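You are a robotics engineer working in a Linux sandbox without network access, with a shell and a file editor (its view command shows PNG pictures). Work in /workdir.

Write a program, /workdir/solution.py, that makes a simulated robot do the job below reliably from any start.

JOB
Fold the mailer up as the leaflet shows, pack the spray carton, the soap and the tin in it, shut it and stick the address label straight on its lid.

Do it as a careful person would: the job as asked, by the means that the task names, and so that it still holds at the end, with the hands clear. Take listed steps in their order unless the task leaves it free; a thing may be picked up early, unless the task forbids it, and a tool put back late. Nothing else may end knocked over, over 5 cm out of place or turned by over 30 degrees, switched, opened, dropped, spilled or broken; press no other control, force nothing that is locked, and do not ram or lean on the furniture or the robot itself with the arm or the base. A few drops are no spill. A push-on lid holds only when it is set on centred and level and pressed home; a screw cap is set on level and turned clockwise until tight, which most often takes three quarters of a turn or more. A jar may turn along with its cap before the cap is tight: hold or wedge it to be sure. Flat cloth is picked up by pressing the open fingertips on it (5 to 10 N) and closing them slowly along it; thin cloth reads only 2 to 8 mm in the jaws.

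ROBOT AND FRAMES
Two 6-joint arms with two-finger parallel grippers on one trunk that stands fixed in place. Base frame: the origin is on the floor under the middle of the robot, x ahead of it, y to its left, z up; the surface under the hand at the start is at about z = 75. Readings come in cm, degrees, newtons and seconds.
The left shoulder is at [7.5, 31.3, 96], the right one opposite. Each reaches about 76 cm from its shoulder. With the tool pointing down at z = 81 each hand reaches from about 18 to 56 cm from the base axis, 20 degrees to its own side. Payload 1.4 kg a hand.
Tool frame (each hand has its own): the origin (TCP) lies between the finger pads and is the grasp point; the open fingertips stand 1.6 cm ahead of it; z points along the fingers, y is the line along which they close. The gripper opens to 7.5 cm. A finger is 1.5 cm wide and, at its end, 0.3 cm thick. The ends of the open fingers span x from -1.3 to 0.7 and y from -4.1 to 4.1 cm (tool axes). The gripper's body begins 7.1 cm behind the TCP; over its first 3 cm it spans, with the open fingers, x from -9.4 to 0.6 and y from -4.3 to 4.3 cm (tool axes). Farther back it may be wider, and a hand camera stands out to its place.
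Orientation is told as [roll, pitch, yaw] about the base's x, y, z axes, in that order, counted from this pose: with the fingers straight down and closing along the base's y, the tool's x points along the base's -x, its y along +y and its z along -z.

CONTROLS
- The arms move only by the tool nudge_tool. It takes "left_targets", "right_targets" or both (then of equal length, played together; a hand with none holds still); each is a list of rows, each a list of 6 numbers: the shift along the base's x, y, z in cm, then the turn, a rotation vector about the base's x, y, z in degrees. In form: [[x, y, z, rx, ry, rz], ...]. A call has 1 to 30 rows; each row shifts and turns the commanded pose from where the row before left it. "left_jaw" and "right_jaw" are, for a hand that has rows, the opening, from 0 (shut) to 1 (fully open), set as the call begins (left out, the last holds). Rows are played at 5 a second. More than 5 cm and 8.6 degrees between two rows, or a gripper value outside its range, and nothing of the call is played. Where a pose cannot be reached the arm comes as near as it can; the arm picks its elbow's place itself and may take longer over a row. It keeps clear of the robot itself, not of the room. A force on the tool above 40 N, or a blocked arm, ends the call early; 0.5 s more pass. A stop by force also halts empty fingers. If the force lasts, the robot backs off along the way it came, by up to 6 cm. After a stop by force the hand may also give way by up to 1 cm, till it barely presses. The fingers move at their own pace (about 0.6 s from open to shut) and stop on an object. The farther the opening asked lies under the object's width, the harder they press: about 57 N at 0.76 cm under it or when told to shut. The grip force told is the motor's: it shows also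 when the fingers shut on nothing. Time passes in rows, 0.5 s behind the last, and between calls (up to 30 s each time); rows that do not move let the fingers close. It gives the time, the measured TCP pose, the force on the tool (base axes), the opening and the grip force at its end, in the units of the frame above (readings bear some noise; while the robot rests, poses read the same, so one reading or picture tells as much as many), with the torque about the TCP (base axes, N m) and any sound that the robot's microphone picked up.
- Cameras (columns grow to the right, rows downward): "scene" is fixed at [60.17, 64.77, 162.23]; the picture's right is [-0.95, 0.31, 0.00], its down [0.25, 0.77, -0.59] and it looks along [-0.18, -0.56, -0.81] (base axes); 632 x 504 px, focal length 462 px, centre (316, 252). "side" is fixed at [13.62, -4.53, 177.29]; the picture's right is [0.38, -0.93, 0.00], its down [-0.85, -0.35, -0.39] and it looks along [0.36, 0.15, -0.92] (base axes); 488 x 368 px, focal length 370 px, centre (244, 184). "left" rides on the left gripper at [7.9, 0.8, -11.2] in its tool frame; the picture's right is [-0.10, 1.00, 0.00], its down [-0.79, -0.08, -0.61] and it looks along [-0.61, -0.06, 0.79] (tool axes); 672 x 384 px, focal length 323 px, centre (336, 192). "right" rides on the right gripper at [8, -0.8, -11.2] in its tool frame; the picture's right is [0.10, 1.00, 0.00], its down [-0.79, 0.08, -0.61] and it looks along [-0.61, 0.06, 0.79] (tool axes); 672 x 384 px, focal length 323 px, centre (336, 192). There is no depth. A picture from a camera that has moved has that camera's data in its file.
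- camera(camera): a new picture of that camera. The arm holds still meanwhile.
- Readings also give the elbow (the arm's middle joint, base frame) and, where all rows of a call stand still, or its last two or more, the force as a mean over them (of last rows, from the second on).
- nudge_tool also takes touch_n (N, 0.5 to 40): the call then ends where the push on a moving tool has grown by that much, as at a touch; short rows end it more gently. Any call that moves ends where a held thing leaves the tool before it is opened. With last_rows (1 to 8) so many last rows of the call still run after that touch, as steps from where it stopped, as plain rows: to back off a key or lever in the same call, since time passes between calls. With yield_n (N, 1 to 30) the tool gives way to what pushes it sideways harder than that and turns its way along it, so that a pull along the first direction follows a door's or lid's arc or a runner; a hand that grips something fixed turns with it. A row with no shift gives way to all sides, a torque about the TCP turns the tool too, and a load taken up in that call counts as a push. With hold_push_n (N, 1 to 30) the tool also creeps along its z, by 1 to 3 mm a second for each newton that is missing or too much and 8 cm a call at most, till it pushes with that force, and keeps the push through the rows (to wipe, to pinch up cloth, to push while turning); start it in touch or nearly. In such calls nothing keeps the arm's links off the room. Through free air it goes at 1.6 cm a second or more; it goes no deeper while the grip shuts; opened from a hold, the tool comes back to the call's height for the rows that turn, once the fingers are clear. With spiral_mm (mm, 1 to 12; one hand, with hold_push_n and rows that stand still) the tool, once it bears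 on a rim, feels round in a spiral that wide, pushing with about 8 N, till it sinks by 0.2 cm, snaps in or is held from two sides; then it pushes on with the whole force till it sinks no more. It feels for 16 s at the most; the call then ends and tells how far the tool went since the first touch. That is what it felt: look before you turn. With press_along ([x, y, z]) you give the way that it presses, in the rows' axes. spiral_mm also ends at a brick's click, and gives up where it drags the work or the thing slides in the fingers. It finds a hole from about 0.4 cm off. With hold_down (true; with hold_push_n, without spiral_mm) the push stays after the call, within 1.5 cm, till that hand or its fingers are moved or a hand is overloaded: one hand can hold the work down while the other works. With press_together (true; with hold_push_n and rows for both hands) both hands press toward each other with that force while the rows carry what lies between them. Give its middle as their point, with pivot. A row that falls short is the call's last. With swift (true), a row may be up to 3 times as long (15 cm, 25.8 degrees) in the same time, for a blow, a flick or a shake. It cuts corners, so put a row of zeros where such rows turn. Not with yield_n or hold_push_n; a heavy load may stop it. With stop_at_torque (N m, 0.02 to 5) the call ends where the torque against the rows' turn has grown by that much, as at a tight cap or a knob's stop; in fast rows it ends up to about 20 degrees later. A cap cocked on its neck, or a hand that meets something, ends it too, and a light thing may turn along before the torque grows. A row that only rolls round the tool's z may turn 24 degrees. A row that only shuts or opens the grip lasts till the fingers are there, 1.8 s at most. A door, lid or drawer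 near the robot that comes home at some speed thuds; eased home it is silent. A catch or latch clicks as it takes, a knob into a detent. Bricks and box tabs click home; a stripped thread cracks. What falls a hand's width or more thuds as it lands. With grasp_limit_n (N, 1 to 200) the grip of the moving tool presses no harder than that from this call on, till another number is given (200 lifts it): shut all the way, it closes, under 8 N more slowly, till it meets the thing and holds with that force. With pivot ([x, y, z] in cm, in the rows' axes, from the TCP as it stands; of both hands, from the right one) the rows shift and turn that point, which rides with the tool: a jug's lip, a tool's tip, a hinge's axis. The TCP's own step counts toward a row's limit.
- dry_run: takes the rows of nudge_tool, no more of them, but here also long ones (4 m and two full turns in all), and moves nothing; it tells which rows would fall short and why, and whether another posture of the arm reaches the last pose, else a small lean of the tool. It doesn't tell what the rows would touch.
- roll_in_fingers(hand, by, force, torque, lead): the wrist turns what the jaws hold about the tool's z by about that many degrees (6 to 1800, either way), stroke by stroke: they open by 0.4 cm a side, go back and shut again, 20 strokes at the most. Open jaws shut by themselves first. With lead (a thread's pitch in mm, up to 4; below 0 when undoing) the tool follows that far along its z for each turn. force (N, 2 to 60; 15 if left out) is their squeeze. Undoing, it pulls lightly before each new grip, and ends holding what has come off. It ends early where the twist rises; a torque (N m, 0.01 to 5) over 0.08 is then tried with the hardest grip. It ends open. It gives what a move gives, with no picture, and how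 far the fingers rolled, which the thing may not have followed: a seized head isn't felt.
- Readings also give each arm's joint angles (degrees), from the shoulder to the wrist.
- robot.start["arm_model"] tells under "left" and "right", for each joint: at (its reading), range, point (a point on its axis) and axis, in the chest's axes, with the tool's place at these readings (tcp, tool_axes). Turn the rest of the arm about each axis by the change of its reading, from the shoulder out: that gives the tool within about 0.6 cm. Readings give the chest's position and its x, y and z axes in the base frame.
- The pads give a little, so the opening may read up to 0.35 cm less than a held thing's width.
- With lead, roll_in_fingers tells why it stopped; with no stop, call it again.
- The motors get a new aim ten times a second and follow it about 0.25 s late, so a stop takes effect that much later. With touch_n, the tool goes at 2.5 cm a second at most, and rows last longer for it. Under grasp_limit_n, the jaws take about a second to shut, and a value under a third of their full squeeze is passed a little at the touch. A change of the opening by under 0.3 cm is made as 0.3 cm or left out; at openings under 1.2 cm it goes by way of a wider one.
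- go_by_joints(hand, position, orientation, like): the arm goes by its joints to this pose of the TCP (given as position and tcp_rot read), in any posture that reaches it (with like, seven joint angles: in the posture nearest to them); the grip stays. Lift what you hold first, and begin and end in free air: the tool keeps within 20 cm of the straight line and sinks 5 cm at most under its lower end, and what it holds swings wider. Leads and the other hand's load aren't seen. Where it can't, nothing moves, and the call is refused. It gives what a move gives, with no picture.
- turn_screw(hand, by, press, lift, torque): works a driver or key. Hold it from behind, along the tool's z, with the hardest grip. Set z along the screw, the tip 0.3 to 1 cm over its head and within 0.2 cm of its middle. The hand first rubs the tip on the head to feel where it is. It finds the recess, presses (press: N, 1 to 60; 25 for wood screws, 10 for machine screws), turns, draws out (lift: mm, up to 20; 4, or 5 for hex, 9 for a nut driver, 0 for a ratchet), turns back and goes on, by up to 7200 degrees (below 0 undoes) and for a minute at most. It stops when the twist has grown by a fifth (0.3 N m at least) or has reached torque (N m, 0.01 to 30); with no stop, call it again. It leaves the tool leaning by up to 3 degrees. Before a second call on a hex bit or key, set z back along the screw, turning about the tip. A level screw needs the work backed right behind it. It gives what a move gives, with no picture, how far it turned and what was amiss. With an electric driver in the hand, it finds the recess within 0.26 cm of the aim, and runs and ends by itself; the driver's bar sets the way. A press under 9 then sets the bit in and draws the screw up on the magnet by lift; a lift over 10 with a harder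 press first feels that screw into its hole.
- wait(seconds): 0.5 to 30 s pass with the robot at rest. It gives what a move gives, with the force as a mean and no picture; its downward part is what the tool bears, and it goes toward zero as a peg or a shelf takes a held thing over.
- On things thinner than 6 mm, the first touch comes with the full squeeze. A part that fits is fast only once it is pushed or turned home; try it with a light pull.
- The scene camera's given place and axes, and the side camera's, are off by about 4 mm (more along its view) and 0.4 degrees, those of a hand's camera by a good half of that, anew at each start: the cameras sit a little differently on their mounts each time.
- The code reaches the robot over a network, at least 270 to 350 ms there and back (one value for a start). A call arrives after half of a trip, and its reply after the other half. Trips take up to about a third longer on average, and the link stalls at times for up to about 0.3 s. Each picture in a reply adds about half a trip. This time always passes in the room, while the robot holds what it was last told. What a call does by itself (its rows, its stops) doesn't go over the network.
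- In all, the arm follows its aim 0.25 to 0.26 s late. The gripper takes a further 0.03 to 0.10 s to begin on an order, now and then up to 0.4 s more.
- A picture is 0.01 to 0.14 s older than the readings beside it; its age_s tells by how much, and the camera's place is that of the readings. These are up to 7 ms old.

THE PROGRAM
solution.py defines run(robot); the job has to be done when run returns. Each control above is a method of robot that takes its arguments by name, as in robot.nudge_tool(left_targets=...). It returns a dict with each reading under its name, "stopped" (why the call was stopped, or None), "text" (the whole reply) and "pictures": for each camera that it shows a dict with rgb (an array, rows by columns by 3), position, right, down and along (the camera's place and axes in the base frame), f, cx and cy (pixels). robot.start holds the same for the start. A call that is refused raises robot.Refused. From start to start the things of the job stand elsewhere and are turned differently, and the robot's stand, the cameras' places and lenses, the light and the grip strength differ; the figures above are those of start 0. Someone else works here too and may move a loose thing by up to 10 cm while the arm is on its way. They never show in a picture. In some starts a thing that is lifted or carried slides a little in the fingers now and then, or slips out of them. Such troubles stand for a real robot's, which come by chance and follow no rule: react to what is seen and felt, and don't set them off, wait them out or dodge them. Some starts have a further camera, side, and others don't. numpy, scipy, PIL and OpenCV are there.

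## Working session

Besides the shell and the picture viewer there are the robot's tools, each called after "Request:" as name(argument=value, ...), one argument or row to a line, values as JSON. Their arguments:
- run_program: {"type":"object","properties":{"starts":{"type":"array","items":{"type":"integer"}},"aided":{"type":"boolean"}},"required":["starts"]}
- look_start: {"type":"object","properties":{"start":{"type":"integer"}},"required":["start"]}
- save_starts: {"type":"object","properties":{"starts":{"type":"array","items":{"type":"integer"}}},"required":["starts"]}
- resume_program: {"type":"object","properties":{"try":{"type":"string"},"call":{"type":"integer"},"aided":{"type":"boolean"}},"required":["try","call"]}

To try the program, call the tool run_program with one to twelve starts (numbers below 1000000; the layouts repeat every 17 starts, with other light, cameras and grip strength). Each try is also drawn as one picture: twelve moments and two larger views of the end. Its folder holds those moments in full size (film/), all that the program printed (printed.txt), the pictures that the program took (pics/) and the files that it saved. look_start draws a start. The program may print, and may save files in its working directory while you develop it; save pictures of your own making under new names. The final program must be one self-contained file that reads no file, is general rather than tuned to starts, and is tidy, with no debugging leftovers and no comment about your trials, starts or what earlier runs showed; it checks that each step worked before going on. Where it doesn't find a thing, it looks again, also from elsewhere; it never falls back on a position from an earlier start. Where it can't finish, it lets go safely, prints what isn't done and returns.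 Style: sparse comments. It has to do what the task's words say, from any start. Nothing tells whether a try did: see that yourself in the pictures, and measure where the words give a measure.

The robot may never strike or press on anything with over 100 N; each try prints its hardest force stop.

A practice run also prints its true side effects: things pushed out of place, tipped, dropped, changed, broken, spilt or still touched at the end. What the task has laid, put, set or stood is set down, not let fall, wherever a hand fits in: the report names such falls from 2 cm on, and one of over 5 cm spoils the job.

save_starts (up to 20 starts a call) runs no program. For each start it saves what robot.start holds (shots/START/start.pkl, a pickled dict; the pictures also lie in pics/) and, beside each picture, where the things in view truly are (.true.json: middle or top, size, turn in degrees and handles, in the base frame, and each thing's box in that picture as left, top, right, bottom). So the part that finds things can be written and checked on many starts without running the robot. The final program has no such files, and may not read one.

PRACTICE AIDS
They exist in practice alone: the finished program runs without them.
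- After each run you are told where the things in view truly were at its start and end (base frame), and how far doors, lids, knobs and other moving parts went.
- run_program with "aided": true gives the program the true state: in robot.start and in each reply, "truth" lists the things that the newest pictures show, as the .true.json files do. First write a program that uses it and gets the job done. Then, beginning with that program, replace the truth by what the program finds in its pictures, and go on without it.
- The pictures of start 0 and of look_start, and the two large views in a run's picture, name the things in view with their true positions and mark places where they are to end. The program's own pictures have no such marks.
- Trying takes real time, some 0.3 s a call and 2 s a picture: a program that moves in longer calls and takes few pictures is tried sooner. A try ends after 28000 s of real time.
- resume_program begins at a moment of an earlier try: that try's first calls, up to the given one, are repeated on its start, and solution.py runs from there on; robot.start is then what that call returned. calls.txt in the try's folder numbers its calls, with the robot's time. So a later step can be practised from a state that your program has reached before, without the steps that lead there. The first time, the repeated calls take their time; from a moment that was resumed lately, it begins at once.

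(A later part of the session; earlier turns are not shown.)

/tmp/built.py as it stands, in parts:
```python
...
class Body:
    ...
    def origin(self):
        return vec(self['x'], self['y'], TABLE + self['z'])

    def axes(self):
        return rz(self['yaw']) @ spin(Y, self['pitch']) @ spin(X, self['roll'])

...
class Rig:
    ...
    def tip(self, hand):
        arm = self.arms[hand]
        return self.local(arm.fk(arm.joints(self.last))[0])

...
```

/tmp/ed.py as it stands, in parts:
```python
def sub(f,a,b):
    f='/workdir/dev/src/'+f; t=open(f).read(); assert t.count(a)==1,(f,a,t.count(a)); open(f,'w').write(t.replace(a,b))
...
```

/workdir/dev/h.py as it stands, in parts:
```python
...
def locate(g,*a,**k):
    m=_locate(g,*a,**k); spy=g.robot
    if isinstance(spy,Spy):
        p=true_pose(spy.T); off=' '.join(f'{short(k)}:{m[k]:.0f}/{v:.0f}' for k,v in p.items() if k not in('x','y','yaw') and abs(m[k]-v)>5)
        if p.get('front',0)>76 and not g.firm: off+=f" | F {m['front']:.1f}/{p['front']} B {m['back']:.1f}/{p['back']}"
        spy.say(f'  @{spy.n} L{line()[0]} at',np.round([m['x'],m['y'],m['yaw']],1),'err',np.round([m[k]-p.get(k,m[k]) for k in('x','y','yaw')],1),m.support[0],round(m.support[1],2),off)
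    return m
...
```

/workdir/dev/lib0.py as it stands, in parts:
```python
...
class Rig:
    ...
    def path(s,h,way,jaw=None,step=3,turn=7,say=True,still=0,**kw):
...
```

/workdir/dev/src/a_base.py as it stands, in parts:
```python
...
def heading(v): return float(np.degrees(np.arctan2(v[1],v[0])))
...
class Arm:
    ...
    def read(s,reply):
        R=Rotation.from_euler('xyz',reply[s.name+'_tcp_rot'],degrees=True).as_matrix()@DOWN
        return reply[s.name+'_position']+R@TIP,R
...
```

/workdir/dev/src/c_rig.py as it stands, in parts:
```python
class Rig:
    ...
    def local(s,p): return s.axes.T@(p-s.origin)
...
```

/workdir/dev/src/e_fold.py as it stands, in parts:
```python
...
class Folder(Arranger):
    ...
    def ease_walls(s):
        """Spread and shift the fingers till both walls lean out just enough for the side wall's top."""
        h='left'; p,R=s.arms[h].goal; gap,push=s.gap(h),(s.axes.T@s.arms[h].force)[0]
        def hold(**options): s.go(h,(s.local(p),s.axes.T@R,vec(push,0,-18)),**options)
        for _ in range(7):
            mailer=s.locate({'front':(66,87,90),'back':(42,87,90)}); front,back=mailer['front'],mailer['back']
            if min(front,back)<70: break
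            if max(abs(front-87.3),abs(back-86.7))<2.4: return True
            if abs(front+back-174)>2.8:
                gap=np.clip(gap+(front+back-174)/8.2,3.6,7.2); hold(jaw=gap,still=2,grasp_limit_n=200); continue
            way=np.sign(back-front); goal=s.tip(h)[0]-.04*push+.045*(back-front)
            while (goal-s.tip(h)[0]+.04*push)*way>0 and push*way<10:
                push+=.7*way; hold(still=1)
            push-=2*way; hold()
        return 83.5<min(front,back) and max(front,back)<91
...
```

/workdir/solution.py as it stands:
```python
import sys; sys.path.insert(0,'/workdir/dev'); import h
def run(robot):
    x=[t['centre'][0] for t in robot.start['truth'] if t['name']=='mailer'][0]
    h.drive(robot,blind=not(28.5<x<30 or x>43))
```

```bash
cd /workdir; cat dev/o.py; cat dev/h.py; ls runs/113_start130 runs/113_start130/pics | head -40
```

```text
"""o.py RUN [START] [from:to call] [v|l] : summary of a run's logs"""
import sys,glob,re
a=sys.argv[1:]; run=a.pop(0); mode=a.pop() if a and a[-1] in('v','l','s') else ''; lo,hi=0,9999
if a and ':' in a[-1]: x,y=a.pop().split(':'); lo,hi=int(x or 0),int(y or 9999)
for d in sorted(glob.glob(f'/workdir/runs/{int(run):03d}_start'+(a[0] if a else '*'))):
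    print('###',d.split('/')[-1]); n=0; last=''
    for l in open(d+'/o.txt'):
        m=re.search(r'(?:^#|@|call |!! )(\d+)',l); n=int(m[1]) if m else n
        if not lo<=n<=hi: continue
        if l[0]=='#' and (mode!='v' or l.rstrip().endswith('|') and 0): continue
        if l.startswith('  @') and mode not in('v','l'): continue
        if l.startswith(' !!'):
            l=re.sub(r"hand out of reach, approached as far as the arm can: row \d+ |; the commanded pose.*|\(the readings.*|the arm would |the force on the tool passed its ",'',l).replace('"','').replace("'",'')
            k=re.sub(r'[\d.]+','',l)
            if k==last and mode!='v': continue
            last=k
        if mode=='s' and not re.match('== (EXC|end)',l): continue
        print(re.sub(r' +',' ',l.rstrip()).replace('[ ','[').replace(' ]',']').replace('. ',' ').replace('.]',']').replace('-0 ','0 ').replace('0.','.').replace(' .',' .') if 0 else re.sub(r'\.(?=[ \]])','',re.sub(r' +',' ',l.rstrip())).replace('[ ','[').replace(' ]',']'))
"""Dev harness: builds /tmp/main.py from dev/src, logs, checkpoints, resumes."""
import sys,os,glob,pickle,copy,re,types,json,time,traceback,numpy as np
np.set_printoptions(precision=2,suppress=True,linewidth=170)
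def source(): return '\n'.join(open(f).read() for f in sorted(glob.glob('/workdir/dev/src/*.py')))
M=types.ModuleType('main'); sys.modules['main']=M
for f in sorted(glob.glob('/workdir/dev/src/*.py')): exec(compile(open(f).read(),f,'exec'),M.__dict__)
NAMES={'front wall':'front','back wall':'back','lid':'lid','tuck flap':'tuck'}
for w,sg in(('left',1),('right',-1)):
    for a,b in(('front ear','front ear'),('back ear','back ear'),('lid wing','wing'),('outer wall','outer'),('wall top','top'),('inner wall','inner')): NAMES[f'{w} {a}']=(b,sg)
def short(k): return k if isinstance(k,str) else 'lr'[k[1]<0]+''.join(w[0] for w in k[0].split()[:-1])+k[0].split()[-1][:3]
_let=M.Watcher.let_go
def let_go(g):
    if isinstance(g.robot,Spy): g.robot.say('== let go call',g.robot.n,'|',g.robot.state())
    _let(g)
M.Watcher.let_go=let_go
def true_pose(T):
    if 'mailer' not in T: return {}
    m=T['mailer']; p=dict(x=m['centre'][0],y=m['centre'][1],yaw=M.wrap(m['yaw']+90))
    for n,t in T.items():
        if 'now' in t and n[7:] in NAMES: p[NAMES[n[7:]]]=t['now']
    return p
class Spy:
    def __init__(s,robot,n=0):
        s.robot=robot; s.n=n; s.T={}; s.age={}; s.shown={}; s.f=open('o.txt','w'); s.log=[]; s.start=robot.start; s.Refused=robot.Refused; s.take(robot.start,True); s.t0=time.time(); s.tp=0
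    def say(s,*a): print(*a,file=s.f); s.f.flush()
    def take(s,r,first=False):
        extra=[l[:170] for l in r['text'].split('\n') if not re.match(r't:|taken|left_|right_|chest|truth|stops so far|.*joints allow',l)]
        if extra and not first: s.say('   !!',s.n,extra)
        for t in r.get('truth') or []: s.T[t['name']]=t; s.age[t['name']]=s.n
        s.t=r.get('t',getattr(s,'t',0)); return r
    def __getattr__(s,name):
        def call(**k):
            t=time.time(); r=getattr(s.robot,name)(**k); s.n+=1; s.tp+=(time.time()-t)*(name=='camera'); return s.take(r)
        return call
    def state(s):
        p=true_pose(s.T); new={short(k):round(v) for k,v in p.items() if k not in('x','y','yaw')}; old=s.__dict__.get('stated',{}); s.stated=new
        return ' '.join(f'{k}={v}' for k,v in sorted(new.items()) if abs(v-old.get(k,0))>1)+(f" @{p['x']},{p['y']},{round(p['yaw'])}" if p else '')
    def changes(s):
        p=true_pose(s.T); new={short(k):round(v) for k,v in p.items() if k not in('x','y','yaw')}
        if p: new['@']=(p['x'],p['y'],round(p['yaw']),s.T['mailer']['tilt'])
        out=' '.join(f'{k}={v}' for k,v in sorted(new.items()) if v!=s.shown.get(k,0)); s.shown=new
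        return out
def line():
    return [f.lineno for f in traceback.extract_stack() if '/src/' in f.filename and 'c_rig' not in f.filename][-1:]
def light(g): return types.SimpleNamespace(arms=copy.deepcopy(g.arms),bias=copy.deepcopy(g.bias),last={k:v for k,v in g.last.items() if k not in('pictures','text','truth')})
_play,_grip,_View=M.Rig.play,M.Rig.grip,M.View.__init__
def play(g,ways,*a,**k):
    ok=_play(g,ways,*a,**k); spy=g.robot
    if isinstance(spy,Spy):
        c=spy.changes()
        for h in ways:
            if 'leant' in g.last['text'] and h==list(ways)[0]: g.look(*g.fixed)
            spy.say(f'#{spy.n} L{line()[0] if line() else 0}',h[0],np.round(g.aim(h)[0],1),'e',np.round(g.tip(h)-g.aim(h)[0],1),'F',np.round(g.axes.T@g.last[h+'_wrist_force']).astype(int),'g',g.gap(h),'|',c); c=''
    return ok
def grip(g,h,*a,**k):
    r=_grip(g,h,*a,**k)
    if isinstance(g.robot,Spy): g.robot.say(f'#{g.robot.n} grip',h[0],r,g.last[h+'_grip_force'],g.robot.changes())
    return r
def view(v,name,picture,g):
    _View(v,name,picture,g); spy=getattr(g,'robot',None)
    if isinstance(spy,Spy): v.n=spy.n; spy.log.append(dict(n=spy.n,name=name,pic={k:x for k,x in picture.items() if k!='rgb'},rig=light(g),T=dict(spy.T),age=dict(spy.age),mailer=copy.deepcopy(getattr(g,'mailer',None))))
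M.Rig.play,M.Rig.grip,M.View.__init__=play,grip,view
_locate,_find=M.Watcher.locate,M.Watcher.find
def locate(g,*a,**k):
    m=_locate(g,*a,**k); spy=g.robot
    if isinstance(spy,Spy):
        p=true_pose(spy.T); off=' '.join(f'{short(k)}:{m[k]:.0f}/{v:.0f}' for k,v in p.items() if k not in('x','y','yaw') and abs(m[k]-v)>5)
        if p.get('front',0)>76 and not g.firm: off+=f" | F {m['front']:.1f}/{p['front']} B {m['back']:.1f}/{p['back']}"
        spy.say(f'  @{spy.n} L{line()[0]} at',np.round([m['x'],m['y'],m['yaw']],1),'err',np.round([m[k]-p.get(k,m[k]) for k in('x','y','yaw')],1),m.support[0],round(m.support[1],2),off)
    return m
def find(g,kind,*a,**k):
    m=_find(g,kind,*a,**k); spy=g.robot
    if isinstance(spy,Spy):
        t=spy.T.get(kind.name); spy.say(f'  @{spy.n} {kind.name[:5]}',np.round([m['x'],m['y'],m['yaw']],1),'err',t and np.round([m['x']-t['centre'][0],m['y']-t['centre'][1],M.wrap(m['yaw']-t['yaw']-90*(kind is M.Label),180)*(kind is not M.Tin)],1),m.support[0],round(m.support[1],2))
    return m
M.Watcher.locate,M.Watcher.find=locate,find
_see=M.Labeller.see_label
def see(g,*a):
    m=_see(g,*a); spy=g.robot
    if isinstance(spy,Spy):
        t=spy.T.get('address label'); p=true_pose(spy.T)
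        spy.say(f' label {spy.n}',m and (np.round(g.local(m.origin()+m.axes()@M.X*M.PINCH),1),float(round(m['yaw']-g.mailer['yaw'],1)),round(m['pitch']),round(m['roll']),m.support[0],round(m.support[1],2)),'true',t and (np.round(M.rz(-p['yaw'])@(np.array(t['centre'])-[p['x'],p['y'],75]),1),round(M.wrap(t['yaw']+90-p['yaw']),1)))
    return m
M.Labeller.see_label=see
def folder(run,start=''): return glob.glob(f'/workdir/runs/{int(run):03d}_start{start}'+'*'*(start==''))[0]
def load_log(d):
    L=pickle.load(open(d+'/log.pkl','rb')); fs=sorted((f for f in glob.glob(d+'/pics/*.png')),key=lambda f:int(os.path.basename(f).split('_')[0]))
    for e,f in zip(L,fs[len(fs)-len(L):]): e['file']=f; assert e['name'] in f
    return L
def load_view(dirname,e,bias=None):
    import cv2
    rig=e['rig']; rig.gap=lambda h:rig.last[h+'_finger_gap']
    if bias is not None: rig.bias=bias
    for h,a in rig.arms.items(): a.bias=rig.bias[h]; sg=1 if h=='left' else -1; a.lean,a.middle=M.vec(.2*sg,-.9,0),M.vec(38,15*sg,85)
    v=M.View(e['name'],dict(e['pic'],rgb=cv2.imread(e['file'])[...,::-1]),rig); v.n=e['n']
    return v
def lookup(start):
    for f in sorted(glob.glob('/workdir/runs/*/hist.pkl'),reverse=True):
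        if int(f.split('/')[-2][:3])<84: break
        try: H=pickle.load(open(f,'rb'))
        except Exception: continue
        for call,(i,g,T) in H.items():
            if abs(g.last['t']-start['t'])<8 and all(np.abs(np.subtract(g.last[k],start[k])).max()<.06 for k in('left_position','right_position')): return call,i,g,T
    raise SystemExit('no mark')
def flat_steps(g): return [(f.__name__,*a) for _,L in g.steps() for f,*a in L]
def drive(robot,stop=None,steps=None,blind=False):
    spy=Spy(robot); marks={}; first=0
    if robot.start['t']>1:
        spy.n,first,g,spy.T=lookup(robot.start); g.robot=spy; g.carrier=None
    else:
        g=M.Job(spy)
        if blind: g.fixed=['scene']; spy.say('== no side camera')
    def mark(i):
        c=copy.copy(g); c.robot=None; c.views=None; c.last={k:v for k,v in g.last.items() if k!='pictures'}; marks[spy.n]=copy.deepcopy((i,c,spy.T))
    try:
        L=steps or flat_steps(g)[first:]
        for i,(name,*args) in enumerate(L):
            if stop in (name,*[getattr(a,'__name__',0) for a in args]): break
            mark(first+i); spy.say('==',getattr(name,'__name__',name),*[getattr(a,'name',getattr(a,'__name__',a)) for a in args],'call',spy.n,'t',round(spy.t),'|',spy.state())
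            (getattr(g,name) if isinstance(name,str) else lambda *a:name(g,*a))(*args)
        else: i+=1
        mark(first+i); spy.say('== end call',spy.n,'t',round(spy.t),'real',round(time.time()-spy.t0),'|',spy.state())
    except Exception as e: spy.say('== EXC call',spy.n,repr(e),[f'{f.name}:{f.lineno}' for f in traceback.extract_tb(e.__traceback__)[1:] if f.name not in('play','go','hover','perform','row','solve')],'|',spy.state())
    finally: pickle.dump(spy.log,open('log.pkl','wb')); pickle.dump(marks,open('hist.pkl','wb'))
class Fake:
    class Refused(Exception): pass
    def __init__(s,n):
        s.start=pickle.load(open(f'/workdir/shots/{n}/start.pkl','rb')); s.n=n
        s.T={t['name']:t for f in glob.glob(f'/workdir/shots/{n}/pics/*.true.json') for t in json.load(open(f))['things']}
        s.r=dict(s.start,text='t:',stopped=None); s.arm={h:M.Arm(s.start,h) for h in('left','right')}
    def nudge_tool(s,**k):
        r=s.r=dict(s.r)
        for h,a in s.arm.items():
            p,R=a.read(r); p=p-R@M.TIP; q=np.array(r[h+'_joint angles'])[M.JOINTS]
            for d in k.get(h+'_targets',[]): p=p+d[:3]; R=M.rotmat(d[3:])@R; q=a.ik(p+R@M.TIP,R,q,0,False)[0]
            r[h+'_position']=p; r[h+'_tcp_rot']=M.Rotation.from_matrix(R@M.DOWN).as_euler('xyz',degrees=True); r[h+'_joint angles']=np.insert(q,2,0)
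            if h+'_jaw' in k: r[h+'_finger_gap']=7.5*k[h+'_jaw']
        return r
    def camera(s,camera): return dict(s.r,pictures=s.start['pictures'])
    def wait(s,seconds): return s.r
runs/113_start130:
calls.txt
film
film.png
hist.pkl
log.pkl
o.txt
pics
printed.txt
solution.py

runs/113_start130/pics:
000_left.json
000_left.png
000_right.json
000_right.png
000_scene.json
000_scene.png
000_side.json
000_side.png
002_scene.json
002_scene.png
003_side.json
003_side.png
004_left.json
004_left.png
005_right.json
005_right.png
007_left.json
007_left.png
008_right.json
008_right.png
011_left.json
011_left.png
012_right.json
012_right.png
015_left.json
015_left.png
016_right.json
016_right.png
```

```bash
cd /workdir; awk '/^#27[0-9] /{f=1} f{print} /^#332 |let go call 332/{exit}' runs/113_start130/o.txt | sed 's/  */ /g' | cut -c1-220; ls runs/113_start130/pics | grep -E '^3[12]' | grep png
```

```text
#270 grip l 3.51 0.1 
#271 L124 l [ 0.3 16.4 13.4] e [-0.2 -0.1 0.1] F [-6 -2 -1] g 3.51 | lid=-2
#272 L148 l [-7. 15. 15.] e [ 0.3 -0.2 0.5] F [4 1 1] g 7.51 | 
 @276 L148 at [40.3 14. -0.1] err [-0. -0. -0.1] 743 0.97 rfear:86/103 lfear:94/103
#277 L150 l [-1.1 4. 8. ] e [ 0.1 -0.2 0.2] F [0 1 3] g 7.51 | 
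#278 L151 l [-1.1 4. 6.6] e [-0.1 -0.2 0.2] F [-2 0 11] g 7.51 | front=69 lfear=106
#279 L156 l [-0.7 4. 6.6] e [-0.4 -0. -0. ] F [-2 -1 13] g 6.7 | front=73
#280 L156 l [-0.3 4. 6.4] e [ 0.5 -0. -0.2] F [-2 0 12] g 5.87 | front=88 lfear=104
#281 L157 l [-0.3 4. 6.3] e [ 0.5 0.1 -0.1] F [ 1 -1 21] g 5.81 | 
#282 L123 r [ 4.5 -9.4 5.3] e [0.1 0.2 0.1] F [0 0 0] g 0.22 | back=90 lbear=90 rbear=89
#283 grip r 3.51 0.1 back=86 front=92 lfear=103 lid=-1
#284 L124 r [ 2.5 -16.4 14.3] e [ 0.2 -0.3 0.1] F [-4 -2 -1] g 3.51 | 
#285 L163 r [ -0.5 -13. 14. ] e [-0.1 0.1 -0. ] F [-6 -6 -2] g 0.0 | 
 @289 L172 at [40. 13.9 -0.2] err [-0.3 -0.1 -0.2] 809 0.87 rfear:86/103 lfear:94/103 | F 93.6/92.5 B 84.7/85.9
#290 L170 l [-0.1 4. 6.3] e [ 1.2 0.1 -0. ] F [ 0 -2 20] g 6.35 | back=82
 @294 L172 at [40.3 13.9 -0.1] err [-0. -0.1 -0.1] 586 0.88 rfear:86/103 lfear:94/103 | F 93.2/92.5 B 81.4/81.8
#295 L170 l [-0.4 4. 6.3] e [ 1.2 0.1 -0. ] F [ 2 -1 21] g 6.35 | 
#296 L170 l [-0.4 4. 6.3] e [1.1 0.1 0. ] F [ 0 -1 20] g 6.35 | 
#297 L170 l [-0.4 4. 6.3] e [ 1.1 -0. -0. ] F [ 1 -1 20] g 6.35 | @=(40.2, 14.0, 0, 0)
#298 L170 l [-0.4 4. 6.3] e [ 0.9 -0.1 -0.1] F [ 3 1 20] g 6.35 | 
#299 L170 l [-0.4 4. 6.3] e [ 0.9 0. -0. ] F [ 2 0 23] g 6.34 | 
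#300 L170 l [-0.4 4. 6.3] e [ 0.8 0. -0.1] F [ 4 1 20] g 6.34 | 
#301 L170 l [-0.4 4. 6.3] e [ 0.7 -0. -0.1] F [ 3 0 21] g 6.34 | back=83
#302 L170 l [-0.4 4. 6.3] e [ 0.6 -0. -0.1] F [ 5 0 21] g 6.34 | back=84 front=91
#303 L170 l [-0.4 4. 6.3] e [ 0.3 0. -0.1] F [ 5 -1 20] g 6.34 | back=86 front=88
#304 L170 l [-0.4 4. 6.3] e [ 0.4 -0. -0.1] F [ 4 1 21] g 6.34 | 
 @308 L172 at [39.8 14. -0.3] err [-0.4 -0. -0.3] 599 0.68 rfear:86/103 lfear:94/103 | F 90.0/88.5 B 84.8/85.8
#309 L170 l [0.2 4. 6.3] e [ 0.3 -0. -0.1] F [ 5 1 21] g 6.34 | 
#310 L170 l [0.2 4. 6.3] e [ 0.3 -0. -0.1] F [ 5 0 22] g 6.34 | 
#311 L170 l [0.2 4. 6.3] e [ 0.3 -0. -0.1] F [ 5 1 21] g 6.34 | 
#312 L170 l [0.2 4. 6.3] e [ 0.1 -0. -0.1] F [ 5 0 23] g 6.34 | back=88 front=87
#313 L170 l [0.2 4. 6.3] e [ 0. -0. -0.1] F [ 6 0 23] g 6.34 | front=86
#314 L170 l [0.2 4. 6.3] e [-0. -0. -0.1] F [ 7 0 23] g 6.34 | 
#315 L170 l [0.2 4. 6.3] e [-0.4 -0.1 -0.1] F [ 8 2 21] g 6.35 | back=89 front=83 lfear=104 lid=0
#316 L170 l [0.2 4. 6.3] e [-1.5 -0.2 -0. ] F [ 3 0 24] g 6.39 | back=92 front=74 lbear=91 lfear=107
 @320 L172 at [40.2 14. -0. ] err [ 0. 0. -0.] 490 0.89 rfear:87/103 lfear:94/107
#321 L170 l [-0.3 3.9 6.3] e [-6. 0.8 -4.8] F [-1 -2 7] g 5.6 | @=(43.6, 19.0, 10, 10) back=45 front=30 lbear=92 lfear=169 lout=1
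 @325 L172 at [39.4 16.6 -3. ] err [ -4.2 -2.4 -13. ] 83 0.09 rfear:87/103 front:94/30 lfear:94/169
#326 L160 l [-7. 15. 15.] e [0.2 0.1 0.3] F [2 0 0] g 5.6 | @=(46.9, 19.0, 17, 0) front=51 lfear=104 lout=0
#327 L93 l [-7.1 21.7 18. ] e [ 0. -0.1 0.1] F [-3 0 -2] g 5.6 | 
#327 L93 r [ -4.9 -22.3 18. ] e [0.3 0.1 0.5] F [4 3 2] g 0.0 | 
 @332 L165 at [46.9 19. 16.6] err [ 0. -0. -0.4] 1428 0.92 rfear:88/103 lfear:95/104
== let go call 332 | front=51 @46.9,19.0,17
319_scene.png
320_side.png
321_left.png
322_right.png
324_scene.png
325_side.png
326_left.png
327_right.png
```

```bash
cd /workdir; for d in runs/112_* runs/113_*; do echo "$d: $(grep -E 'L17[0-9] .*\| F ' $d/o.txt | sed -E 's/.*err \[[^]]*\] [0-9]+ ([0-9.]+).*\| F /(\1) /' | tr '\n' ';')"; done; for d in runs/113_*; do echo "## $d"; grep -E '!!|let go|EXC|== end' $d/o.txt | cut -c1-170 | grep -v heard | head -12; grep ' label' $d/o.txt | sed 's/  */ /g' | tail -3; done
```

```text
runs/112_start106: (0.77) 88.5/88.5 B 90.1/91.0;(0.85) 86.8/86.3 B 88.1/88.3;
runs/112_start107: (0.87) 84.8/84.5 B 88.4/89.4;(0.88) 87.2/87.0 B 85.3/86.3;
runs/112_start111: (0.89) 88.9/88.4 B 89.9/91.0;(0.87) 87.0/86.6 B 87.4/88.0;
runs/112_start112: (0.9) 87.0/86.9 B 89.1/90.1;
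runs/112_start113: (0.92) 90.7/90.1 B 84.1/85.1;(0.92) 89.6/89.1 B 85.2/86.2;
runs/112_start114: (0.92) 92.1/91.5 B 85.4/86.4;(0.65) 90.7/90.6 B 83.1/84.2;(0.9) 89.3/89.1 B 84.7/85.8;
runs/112_start116: (0.9) 93.0/92.5 B 88.0/88.8;(0.91) 93.3/92.5 B 81.2/81.2;(0.83) 87.6/87.4 B 86.3/86.1;
runs/112_start117: (0.77) 93.2/92.5 B 85.3/86.6;(0.87) 92.3/91.6 B 82.8/83.5;(0.9) 87.0/86.3 B 88.4/88.7;
runs/113_start119: (0.79) 92.7/92.4 B 89.7/90.7;(0.82) 89.3/89.0 B 85.5/85.6;
runs/113_start120: (0.93) 93.5/92.5 B 86.3/87.1;(0.73) 93.5/92.5 B 81.4/81.3;(0.93) 87.1/86.4 B 85.5/85.4;
runs/113_start121: (0.89) 92.4/91.8 B 88.9/89.8;(0.88) 90.4/89.9 B 84.1/84.1;(0.88) 88.8/88.4 B 85.5/85.6;
runs/113_start122: (0.88) 93.1/92.5 B 90.0/90.9;(0.83) 93.1/92.5 B 81.6/81.6;(0.8) 88.8/88.4 B 85.6/85.7;
runs/113_start125: (0.83) 88.2/87.7 B 89.5/90.6;(0.86) 88.4/87.8 B 86.4/87.1;
runs/113_start126: (0.84) 87.1/86.7 B 89.6/90.3;(0.88) 89.2/88.7 B 87.0/87.8;
runs/113_start130: (0.87) 93.6/92.5 B 84.7/85.9;(0.88) 93.2/92.5 B 81.4/81.8;(0.68) 90.0/88.5 B 84.8/85.8;(0.94) 93.1/92.5 B 67.7/68.9;
runs/113_start132: (0.94) 93.1/92.5 B 87.6/88.7;(0.93) 93.0/92.5 B 81.7/81.8;(0.85) 86.8/86.4 B 85.8/85.8;
## runs/113_start119
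== end call 518 t 922 real 1451 |  @41.4,0.7,2
 label 493 (array([ 0. , -2.1, 10.5]), 3.1, 26, 7, 61, 1.0) true (array([ 0.1, -1.9, 10.3]), 0.0)
 label 496 (array([-0.3, -2.2, 10.5]), -0.2, 26, 7, 61, 1.0) true (array([-0.2, -2. , 10.3]), -4.0)
 label 518 (array([-0.3, -2.1, 7.1]), -3.7, -2, 0, 138, 1.0) true (array([-0.2, -2.1, 7. ]), -3.0)
## runs/113_start120
== end call 587 t 981 real 1503 |  @41.0,0.3,1
 label 558 (array([ 0.2, -2.1, 10.6]), 2.4, 25, 6, 117, 1.0) true (array([ 0.1, -2.2, 10.4]), -1.0)
 label 562 (array([-0. , -1.9, 10.5]), -0.4, 25, 6, 120, 1.0) true (array([-0.1, -2. , 10.4]), -4.0)
 label 587 (array([-0. , -1.8, 7.1]), -3.7, -2, 0, 220, 1.0) true (array([-0., -2., 7.]), -4.0)
## runs/113_start121
== end call 516 t 935 real 1232 |  @41.3,1.0,-1
 label 493 (array([-0.3, -2.2, 10.5]), -0.4, 27, -2, 61, 1.0) true (array([-0.4, -1.8, 10.4]), 1.0)
 label 516 (array([ 0.3, -2.1, 7.1]), 0.0, -2, 0, 134, 1.0) true (array([ 0.4, -2.1, 7. ]), 0.0)
## runs/113_start122
   !! 483 ['stopped in row 18 (right hand): the held thing left the tool; the commanded pose is now the measured one']
== end call 540 t 942 real 1207 |  @40.8,1.4,0
 label 518 (array([-0.4, -2. , 10.4]), 0.9, 27, -2, 67, 0.99) true (array([-0.3, -1.9, 10.3]), 1.0)
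 label 540 (array([ 0.1, -2.2, 7. ]), 0.2, -2, 0, 150, 0.98) true (array([ 0.2, -2.2, 7. ]), 0.0)
## runs/113_start125
== end call 543 t 1007 real 1360 |  @41.5,1.4,-1
 label 518 (array([-0.2, -2.4, 10.8]), -0.3, 25, -9, 55, 1.0) true (array([-0.2, -2.2, 10.6]), 4.0)
 label 521 (array([-0.1, -2. , 10.8]), -0.5, 25, -9, 57, 1.0) true (array([-0.2, -1.8, 10.6]), 3.0)
 label 543 (array([-0.2, -1.3, 7.1]), 1.5, -2, 0, 138, 1.0) true (array([-0.2, -1.4, 7. ]), 2.0)
## runs/113_start126
== end call 544 t 1016 real 1545 |  @40.9,0.6,1
 label 522 (array([ 0. , -2.1, 10.4]), 1.2, 26, 7, 85, 1.0) true (array([-0. , -1.9, 10.3]), -2.0)
 label 544 (array([ 0.2, -2. , 7.1]), -3.0, -2, 0, 203, 1.0) true (array([ 0.3, -2. , 7. ]), -3.0)
## runs/113_start130
== let go call 332 | front=51 @46.9,19.0,17
== let go call 397 | front=35 lbear=84 rbear=81 @44.8,13.6,-9
== let go call 460 | back=69 front=67 lbear=91 lid=-2 rbear=89 @40.6,14.1,-1
== EXC call 469 Failed('bar_walls did not work in three tries') ['insist:106'] |  @40.6,14.1,-1
## runs/113_start132
== end call 592 t 979 real 1279 |  @41.1,1.3,0
 label 568 (array([ 0.1, -2.2, 10.7]), -0.4, 27, -1, 160, 0.99) true (array([ 0. , -2.1, 10.5]), 0.0)
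 label 592 (array([ 0.2, -2.1, 7.1]), -0.6, -2, 0, 273, 1.0) true (array([ 0.1, -2.1, 7. ]), 0.0)
```

```bash
cd /workdir; cat dev/src/g_label.py; grep -n "class Label" -A22 dev/src/b_see.py; grep -n "def axes" -A4 dev/src/b_see.py; for d in runs/112_* runs/111_*; do echo "## $d";  grep ' label' $d/o.txt | sed 's/  */ /g' | tail -2; done
```

```text
LABEL_V,LID_TOP,PINCH=-1.9,7.2,2.7

class Sticker(Label):
    """The label off its feeder, placed by the spot where it is pinched."""
    shape=[rectangle(8,6)+PINCH*X]

class Labeller(Closer):
    """Peels the label off its feeder and sticks it on the lid."""
    def label_grasp(s,label):
        """The turn, roll and lean with which the right hand can both pinch the label and lay it on the lid."""
        R,blocks=label.axes(),s.obstacles(Label); p=label.origin()+R@vec(-PINCH,0,7.5); best=(-9,)
        for turn,roll,du in ((turn,roll,du) for du in (62,48) for turn in (0,-20,20,-35,35,-50) for roll in (90,-90)):
            taking,laying=R@rz(turn)@tool(roll,du),s.axes@rz(turn)@tool(roll,68)
            room=min(*s.rooms('right',[(p+R@d,taking) for d in (ZERO,vec(-4,0,3),vec(1.3,0,6))],3,blocks),
                     *s.rooms('right',[(s.world(vec(u,LABEL_V,z)),laying) for u,z in ((-PINCH,12),(-6,9))],3,blocks[:4]))
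            best=max(best,(room-abs(turn)/100-(62-du)/30-.2*(roll<0),turn,roll,du))
        if best[0]<-.5: raise Failed('the label is out of reach')
        return best[1:]
    def peel(s):
        """Pinch the label's free end and lift it off the feeder; tell the hand's turn to it, and its roll."""
        h='right'; s.hover(h,s.aim(h)[0]*[1,1,0]+16*Z)
        for _ in range(4):
            label=s.things[Label]; p=label.origin()+label.axes()@vec(-5,0,15); p[0]=max(p[0],29)
            s.travel(h,p,reaching(-1,p,label['yaw'],15),7.5,s.obstacles(),s.roundabout(h,p),jaw=7.5)
            label=s.find(Label,s.look(h),label); turn,roll,du=s.label_grasp(label)
            R=label.axes()@rz(turn)@tool(roll,du); p=label.origin()+label.axes()@vec(-4-PINCH,0,10.5)
            s.travel(h,p,R,3,s.obstacles(),[[],[p+4*Z],[p+vec(3,0,7)]],jaw=3)
            was,label=label,s.find(Label,s.look(h),label)
            if norm(label.origin()-was.origin())<1.5: break
        s.frame(label['x'],label['y'],label['yaw'])
        s.hover(h,(vec(-2.5-PINCH,0,7.5),rz(turn)@tool(roll,du))); s.go(h,vec(-PINCH,0,7.5),step=1,free=True); s.grip(h,0,20)
        s.go(h,vec(.4-PINCH,0,9.5),step=.5); s.go(h,vec(1.3-PINCH,0,12),vec(1.3-PINCH,0,13.5),step=.7); s.adopt(s.mailer); s.carrier=h
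        return turn,roll
    def see_label(s,views,p,pitch):
        """The label near a place of the mailer's frame, or None."""
        x,y,z=s.world(p)-TABLE*Z; spread=dict(x=1,y=1,z=.3,yaw=8,pitch=.1*pitch+1,roll=.25*pitch+.5)
        fits=[fit(Sticker(x=x,y=y,z=z,yaw=s.mailer['yaw']+turn,pitch=pitch),views,spread) for turn in (0,-14,14)]
        label=max(fits,key=lambda label:label.support[0])
        return label if label.support[0]>25 else None
    def take_label(s):
        """Bring the label over the lid, and turn and shift the hand till the label hangs straight over its place."""
        h,other='right','left'; over=vec(-PINCH,LABEL_V,LID_TOP+4.5)
        for _ in range(3):
            turn,roll=s.peel(); p=s.world(over)
            s.travel(h,p,s.axes@rz(turn)@tool(roll,68),0,s.obstacles(Label),[[],[s.world(vec(0,-14,14))]])
            s.hover(other,(vec(0,13,16),tool(50,5,-25)),(vec(1,3,14.5),tool(85,0,-40)),jaw=7.5); s.locate()
            for _ in range(4):
                label=s.see_label(s.look(other,*s.fixed),s.tip(h),26)
                if label is None: break
                p,R=s.aim(h); miss,skew=(s.local(label.origin())-over)*[1,1,0],label['yaw']-s.mailer['yaw']
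                if norm(miss)<.5 and abs(skew)<1.5: return
                s.go(h,(p-miss,rz(-skew)@R),still=1)
            else: return
            s.carrier=None; s.park(1)
        raise Failed('the label did not come off its feeder')
    def stick_label(s):
        """Lay the label on the lid, hold its far end down, slide the fingers off it and press it on all over."""
        h,other='right','left'; held=s.aim(h)[0]*[1,1,0]+LID_TOP*Z
        def at(u,z=0,v=0): return vec(u,LABEL_V+v,LID_TOP+z)
        s.go(h,held+vec(.2,0,3),free=True); s.go(h,held+vec(.2,0,2),held+vec(.05,0,1),held+.4*Z,step=.4)
        s.hover(other,at(2,8,12),(at(2,8,15),tool(0,5,-20)),(at(2.3,6,9),tool(-90,0,-35)),at(2.3,5,3),at(2.3,1.5),jaw=0); s.go(other,at(2.3),(at(2.3),None,-8*Z),step=.5,still=2)
        s.go(h,held+.9*Z,jaw=1,still=2,grasp_limit_n=200); s.go(h,held+vec(-1.3,0,.9),step=.3); s.go(h,held+vec(-3.8,0,1.5),step=.6)
        s.carrier=None; s.go(h,vec(-5.5,-11,11),(vec(-4,-20,16),tool(0,10,25)),step=3,turn=8)
        for u in (2.3,0,-2.6):
            s.go(other,s.aim(other)[0],s.aim(other)[0]+1.5*Z,at(u,1.5),jaw=0,step=1); s.go(other,at(u),(at(u),None,-8*Z),step=.6,still=2)
        s.withdraw(other,7); s.park(); s.locate(); label=s.see_label(s.look(*s.arms,*s.fixed),at(-PINCH),0)
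        if label is None or abs(label['yaw']-s.mailer['yaw'])>5: raise Failed('the label does not lie straight on the lid')
103:class Label(Body):
104-    """Its x runs from the end that overhangs the feeder to the end that sticks on it."""
105-    name,side,size='address label',-1,(8,6,7.55); shape=[rectangle(8,6)+7.55*Z]
106-    looks=[(rectangle(12,11.8)+4.3*X,(65,70,82)),(rectangle(8,6),(205,205,208))]; turns=range(-72,73,9)
107-    @staticmethod
108-    def contrast(view): return view.rgb[...,2].copy()
109-    @staticmethod
110-    def is_edge(inside,outside): return (inside[...,2]>1.1*outside[...,2])&(np.abs(warmth(inside))<.25)
111-GOODS=(Carton,Tin,Soap)
112-
113-def pinkness(rgb): return (rgb[...,::2].mean(-1)-rgb[...,1])/(rgb.mean(-1)+10)
114-def tealness(rgb): return (rgb[...,1:].min(-1)-rgb[...,0])/(rgb[...,1:].max(-1)+10)
115-def warmth(rgb): return (rgb[...,0]-rgb[...,2])/(rgb.mean(-1)+10)
116-def sample(image,at):
117-    return cv2.remap(image,at[...,0].astype('f4'),at[...,1].astype('f4'),cv2.INTER_LINEAR,borderMode=cv2.BORDER_REPLICATE)
118-
119-class View:
120-    """A picture and the pose of its camera, corrected by the calibration and by its own small error."""
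121-    def __init__(s,name,picture,rig):
122-        s.name,s.arm,s.bias=name,rig.arms.get(name),rig.bias[name]
123-        s.focal,s.centre=picture['f'],vec(picture['cx'],picture['cy'])-.5
124-        s.given=vec(*picture['position']),Rotation.from_matrix(np.array([picture[k] for k in ('right','down','along')]).T).as_matrix()
125-        s.slack=np.repeat([.1,.15],3)*(1+norm(s.arm.force)/10) if s.arm else np.repeat([.05,.03],3)
43:    def axes(s): return rz(s['yaw'])@spin(Y,s['pitch'])@spin(X,s['roll'])
44-    def freedoms(s):
45-        c,R=s.origin(),s.axes()
46-        return dict(x=slide(X),y=slide(Y),z=slide(Z),yaw=twist(Z,c),pitch=twist(rz(s['yaw'])@Y,c),roll=twist(R@X,c))
47-    def faces(s):
## runs/112_start106
 label 538 (array([-0.6, -1.6, 10.6]), 0.0, 27, -1, 111, 0.97) true (array([-0.6, -1.6, 10.4]), 1.0)
 label 562 (array([-0.5, -1.8, 7.1]), 0.4, -2, 0, 272, 1.0) true (array([-0.5, -2. , 7. ]), 1.0)
## runs/112_start107
 label 569 (array([ 0.1, -1.9, 10.5]), -0.2, 25, 6, 118, 1.0) true (array([ 0.2, -2. , 10.1]), -2.0)
 label 593 (array([ 0.2, -2.2, 7.3]), -2.6, -2, 0, 203, 1.0) true (array([ 0.4, -2.3, 7. ]), -2.0)
## runs/112_start111
 label 552 (array([-0.3, -1.5, 10.5]), 0.5, 27, -1, 120, 1.0) true (array([-0.3, -1.6, 10.3]), 0.0)
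 label 576 (array([-0.1, -1.7, 7.1]), 0.7, -2, 0, 252, 1.0) true (array([-0.1, -1.9, 7. ]), 0.0)
## runs/112_start112
 label 543 (array([-0.4, -1.9, 10.6]), 1.9, 25, -8, 118, 0.99) true (array([-0.4, -1.9, 10.4]), 4.0)
 label 567 (array([-0.7, -1.4, 7.1]), 2.3, -2, 0, 239, 0.99) true (array([-0.7, -1.6, 7. ]), 3.0)
## runs/112_start113
## runs/112_start114
 label 654 (array([-0.4, -2.1, 10.1]), 0.2, 26, 7, 166, 1.0) true (array([-0.6, -2.2, 9.9]), -2.0)
 label 678 (array([-0.3, -2.1, 7.2]), -1.8, -2, 0, 273, 1.0) true (array([-0.2, -2.3, 7.1]), -2.0)
## runs/112_start116
 label 534 (array([-0. , -2. , 10.4]), -1.0, 27, -1, 121, 0.99) true (array([ 0. , -2. , 10.2]), 0.0)
 label 558 (array([ 0.5, -2.1, 7.1]), -0.5, -2, 0, 203, 1.0) true (array([ 0.6, -2.2, 7. ]), -1.0)
## runs/112_start117
 label 556 (array([ 0. , -1.6, 10.9]), 0.2, 26, -2, 117, 1.0) true (array([ 0. , -1.6, 10.6]), 1.0)
 label 580 (array([-0. , -2.2, 7.2]), 0.5, -2, 0, 204, 1.0) true (array([ 0.1, -2.2, 7. ]), 1.0)
## runs/111_start100
 label 545 (array([-0.4, -1.8, 10.7]), np.float64(1.0), 26, 89, 0.99) true (array([-0.4, -1.9, 10.6]), 0.0)
 label 569 (array([-0.1, -1.8, 7.1]), np.float64(0.4), -2, 203, 1.0) true (array([-0.1, -1.9, 7. ]), 0.0)
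## runs/111_start85
 label 542 (array([-0.2, -2.1, 10.6]), np.float64(-1.2), 27, 99, 0.95) true (array([-0.2, -2.3, 10.5]), -1.0)
 label 566 (array([-0.2, -2.2, 7.1]), np.float64(-1.4), -2, 205, 1.0) true (array([-0.1, -2.4, 7. ]), -1.0)
## runs/111_start86
 label 545 (array([ 0.2, -2. , 10.3]), np.float64(-0.8), 25, 103, 0.73) true (array([ 0.1, -2.1, 10.4]), -1.0)
 label 569 (array([ 0.3, -2.3, 7.1]), np.float64(-2.4), -1, 256, 0.98) true (array([ 0.4, -2.3, 7.1]), -2.0)
## runs/111_start90
 label 552 (array([-0.2, -1.9, 10.8]), np.float64(-2.0), 29, 76, 0.78) true (array([-0.3, -1.6, 10.7]), 2.0)
 label 577 (array([-0.4, -1.9, 7.1]), np.float64(3.4), -1, 160, 0.96) true (array([-0.3, -2. , 7.1]), 4.0)
## runs/111_start95
 label 558 (array([ 0.1, -2. , 10.2]), np.float64(1.0), 24, 92, 0.79) true (array([ 0.1, -2.1, 10.4]), 2.0)
 label 582 (array([ 0. , -1.5, 7.1]), np.float64(1.1), -2, 203, 1.0) true (array([ 0. , -1.7, 7. ]), 1.0)
## runs/111_start96
 label 593 (array([-0.9, -2. , 7.1]), np.float64(15.1), -1, 174, 1.0) true (array([-0.7, -2. , 7. ]), 15.0)
== EXC call 593 Failed('the label does not lie straight on the lid') ['stick_label:67'] | @40.4,0.7,0
## runs/111_start97
## runs/111_start99
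```

```bash
cd /workdir; cp -r dev/src /tmp/src_113; cat > /tmp/e1.py <<'E'
import sys; sys.path.insert(0,'/tmp')
from ed import *
f='/workdir/dev/src/e_fold.py'
sub(f,"""        for _ in range(7):
            mailer=s.locate({'front':(66,87,90)""","""        def beyond(): return (s.tip(h)[0]-.04*push-goal)*way
        for slack in (2.4,2.7,3.1,3.1,3.1,3.1,3.1):
            mailer=s.locate({'front':(66,87,90)""")
sub(f,"if max(abs(front-87.3),abs(back-86.7))<2.4: return True","if max(abs(front-87.3),abs(back-86.7))<slack: return True")
sub(f,"""            while (goal-s.tip(h)[0]+.04*push)*way>0 and push*way<10:
                push+=.7*way; hold(still=1)
            push-=2*way; hold()""","""            while beyond()<-.04 and push*way<10:
                push+=.7*way; hold(still=1)
            push-=(2.5+5*np.clip(beyond(),0,.6))*way; hold()""")
f='/workdir/dev/src/g_label.py'
sub(f,"miss,skew=(s.local(label.origin())-over)*[1,1,0],label['yaw']-s.mailer['yaw']","miss,skew=(s.local(label.origin())-over)*[1,1,0],heading(s.axes.T@label.axes()@Y)-90")
E
python3 /tmp/e1.py; python3 dev/build.py /workdir/solution.py; wc solution.py; python3 -c "import ast;ast.parse(open('/workdir/solution.py').read())"; cp solution.py /tmp/sol_114.py
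```

```text
2083 lines
 2087 11895 95203 solution.py
Traceback (most recent call last):
  File "/tmp/e1.py", line 4, in <module>
    sub(f,"""        for _ in range(7):
    ~~~^^^^^^^^^^^^^^^^^^^^^^^^^^^^^^^^
                mailer=s.locate({'front':(66,87,90)""","""        def beyond(): return (s.tip(h)[0]-.04*push-goal)*way
                ^^^^^^^^^^^^^^^^^^^^^^^^^^^^^^^^^^^^^^^^^^^^^^^^^^^^^^^^^^^^^^^^^^^^^^^^^^^^^^^^^^^^^^^^^^^^^^^^^^^^^^
            for slack in (2.4,2.7,3.1,3.1,3.1,3.1,3.1):
            ^^^^^^^^^^^^^^^^^^^^^^^^^^^^^^^^^^^^^^^^^^^
                mailer=s.locate({'front':(66,87,90)""")
                ^^^^^^^^^^^^^^^^^^^^^^^^^^^^^^^^^^^^^^^
  File "/tmp/ed.py", line 2, in sub
    f='/workdir/dev/src/'+f; t=open(f).read(); assert t.count(a)==1,(f,a,t.count(a)); open(f,'w').write(t.replace(a,b))
                               ~~~~^^^
FileNotFoundError: [Errno 2] No such file or directory: '/workdir/dev/src//workdir/dev/src/e_fold.py'
```

```bash
cd /workdir; sed -i "s#'/workdir/dev/src/#'#" /tmp/e1.py; python3 /tmp/e1.py && python3 dev/build.py /workdir/solution.py; wc solution.py; grep -n "slack in\|beyond()" solution.py; cp solution.py /tmp/sol_114.py
```

```text
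2087 lines
 2091 11915 95370 solution.py
1586:        def beyond():
1589:        for slack in (2.4, 2.7, 3.1, 3.1, 3.1, 3.1, 3.1):
1602:            while beyond() < -0.04 and push * way < 10:
1605:            push -= (2.5 + 5 * np.clip(beyond(), 0, 0.6)) * way
1793:        for slack in (2, 2, 0.5, 0.5, 0):
```

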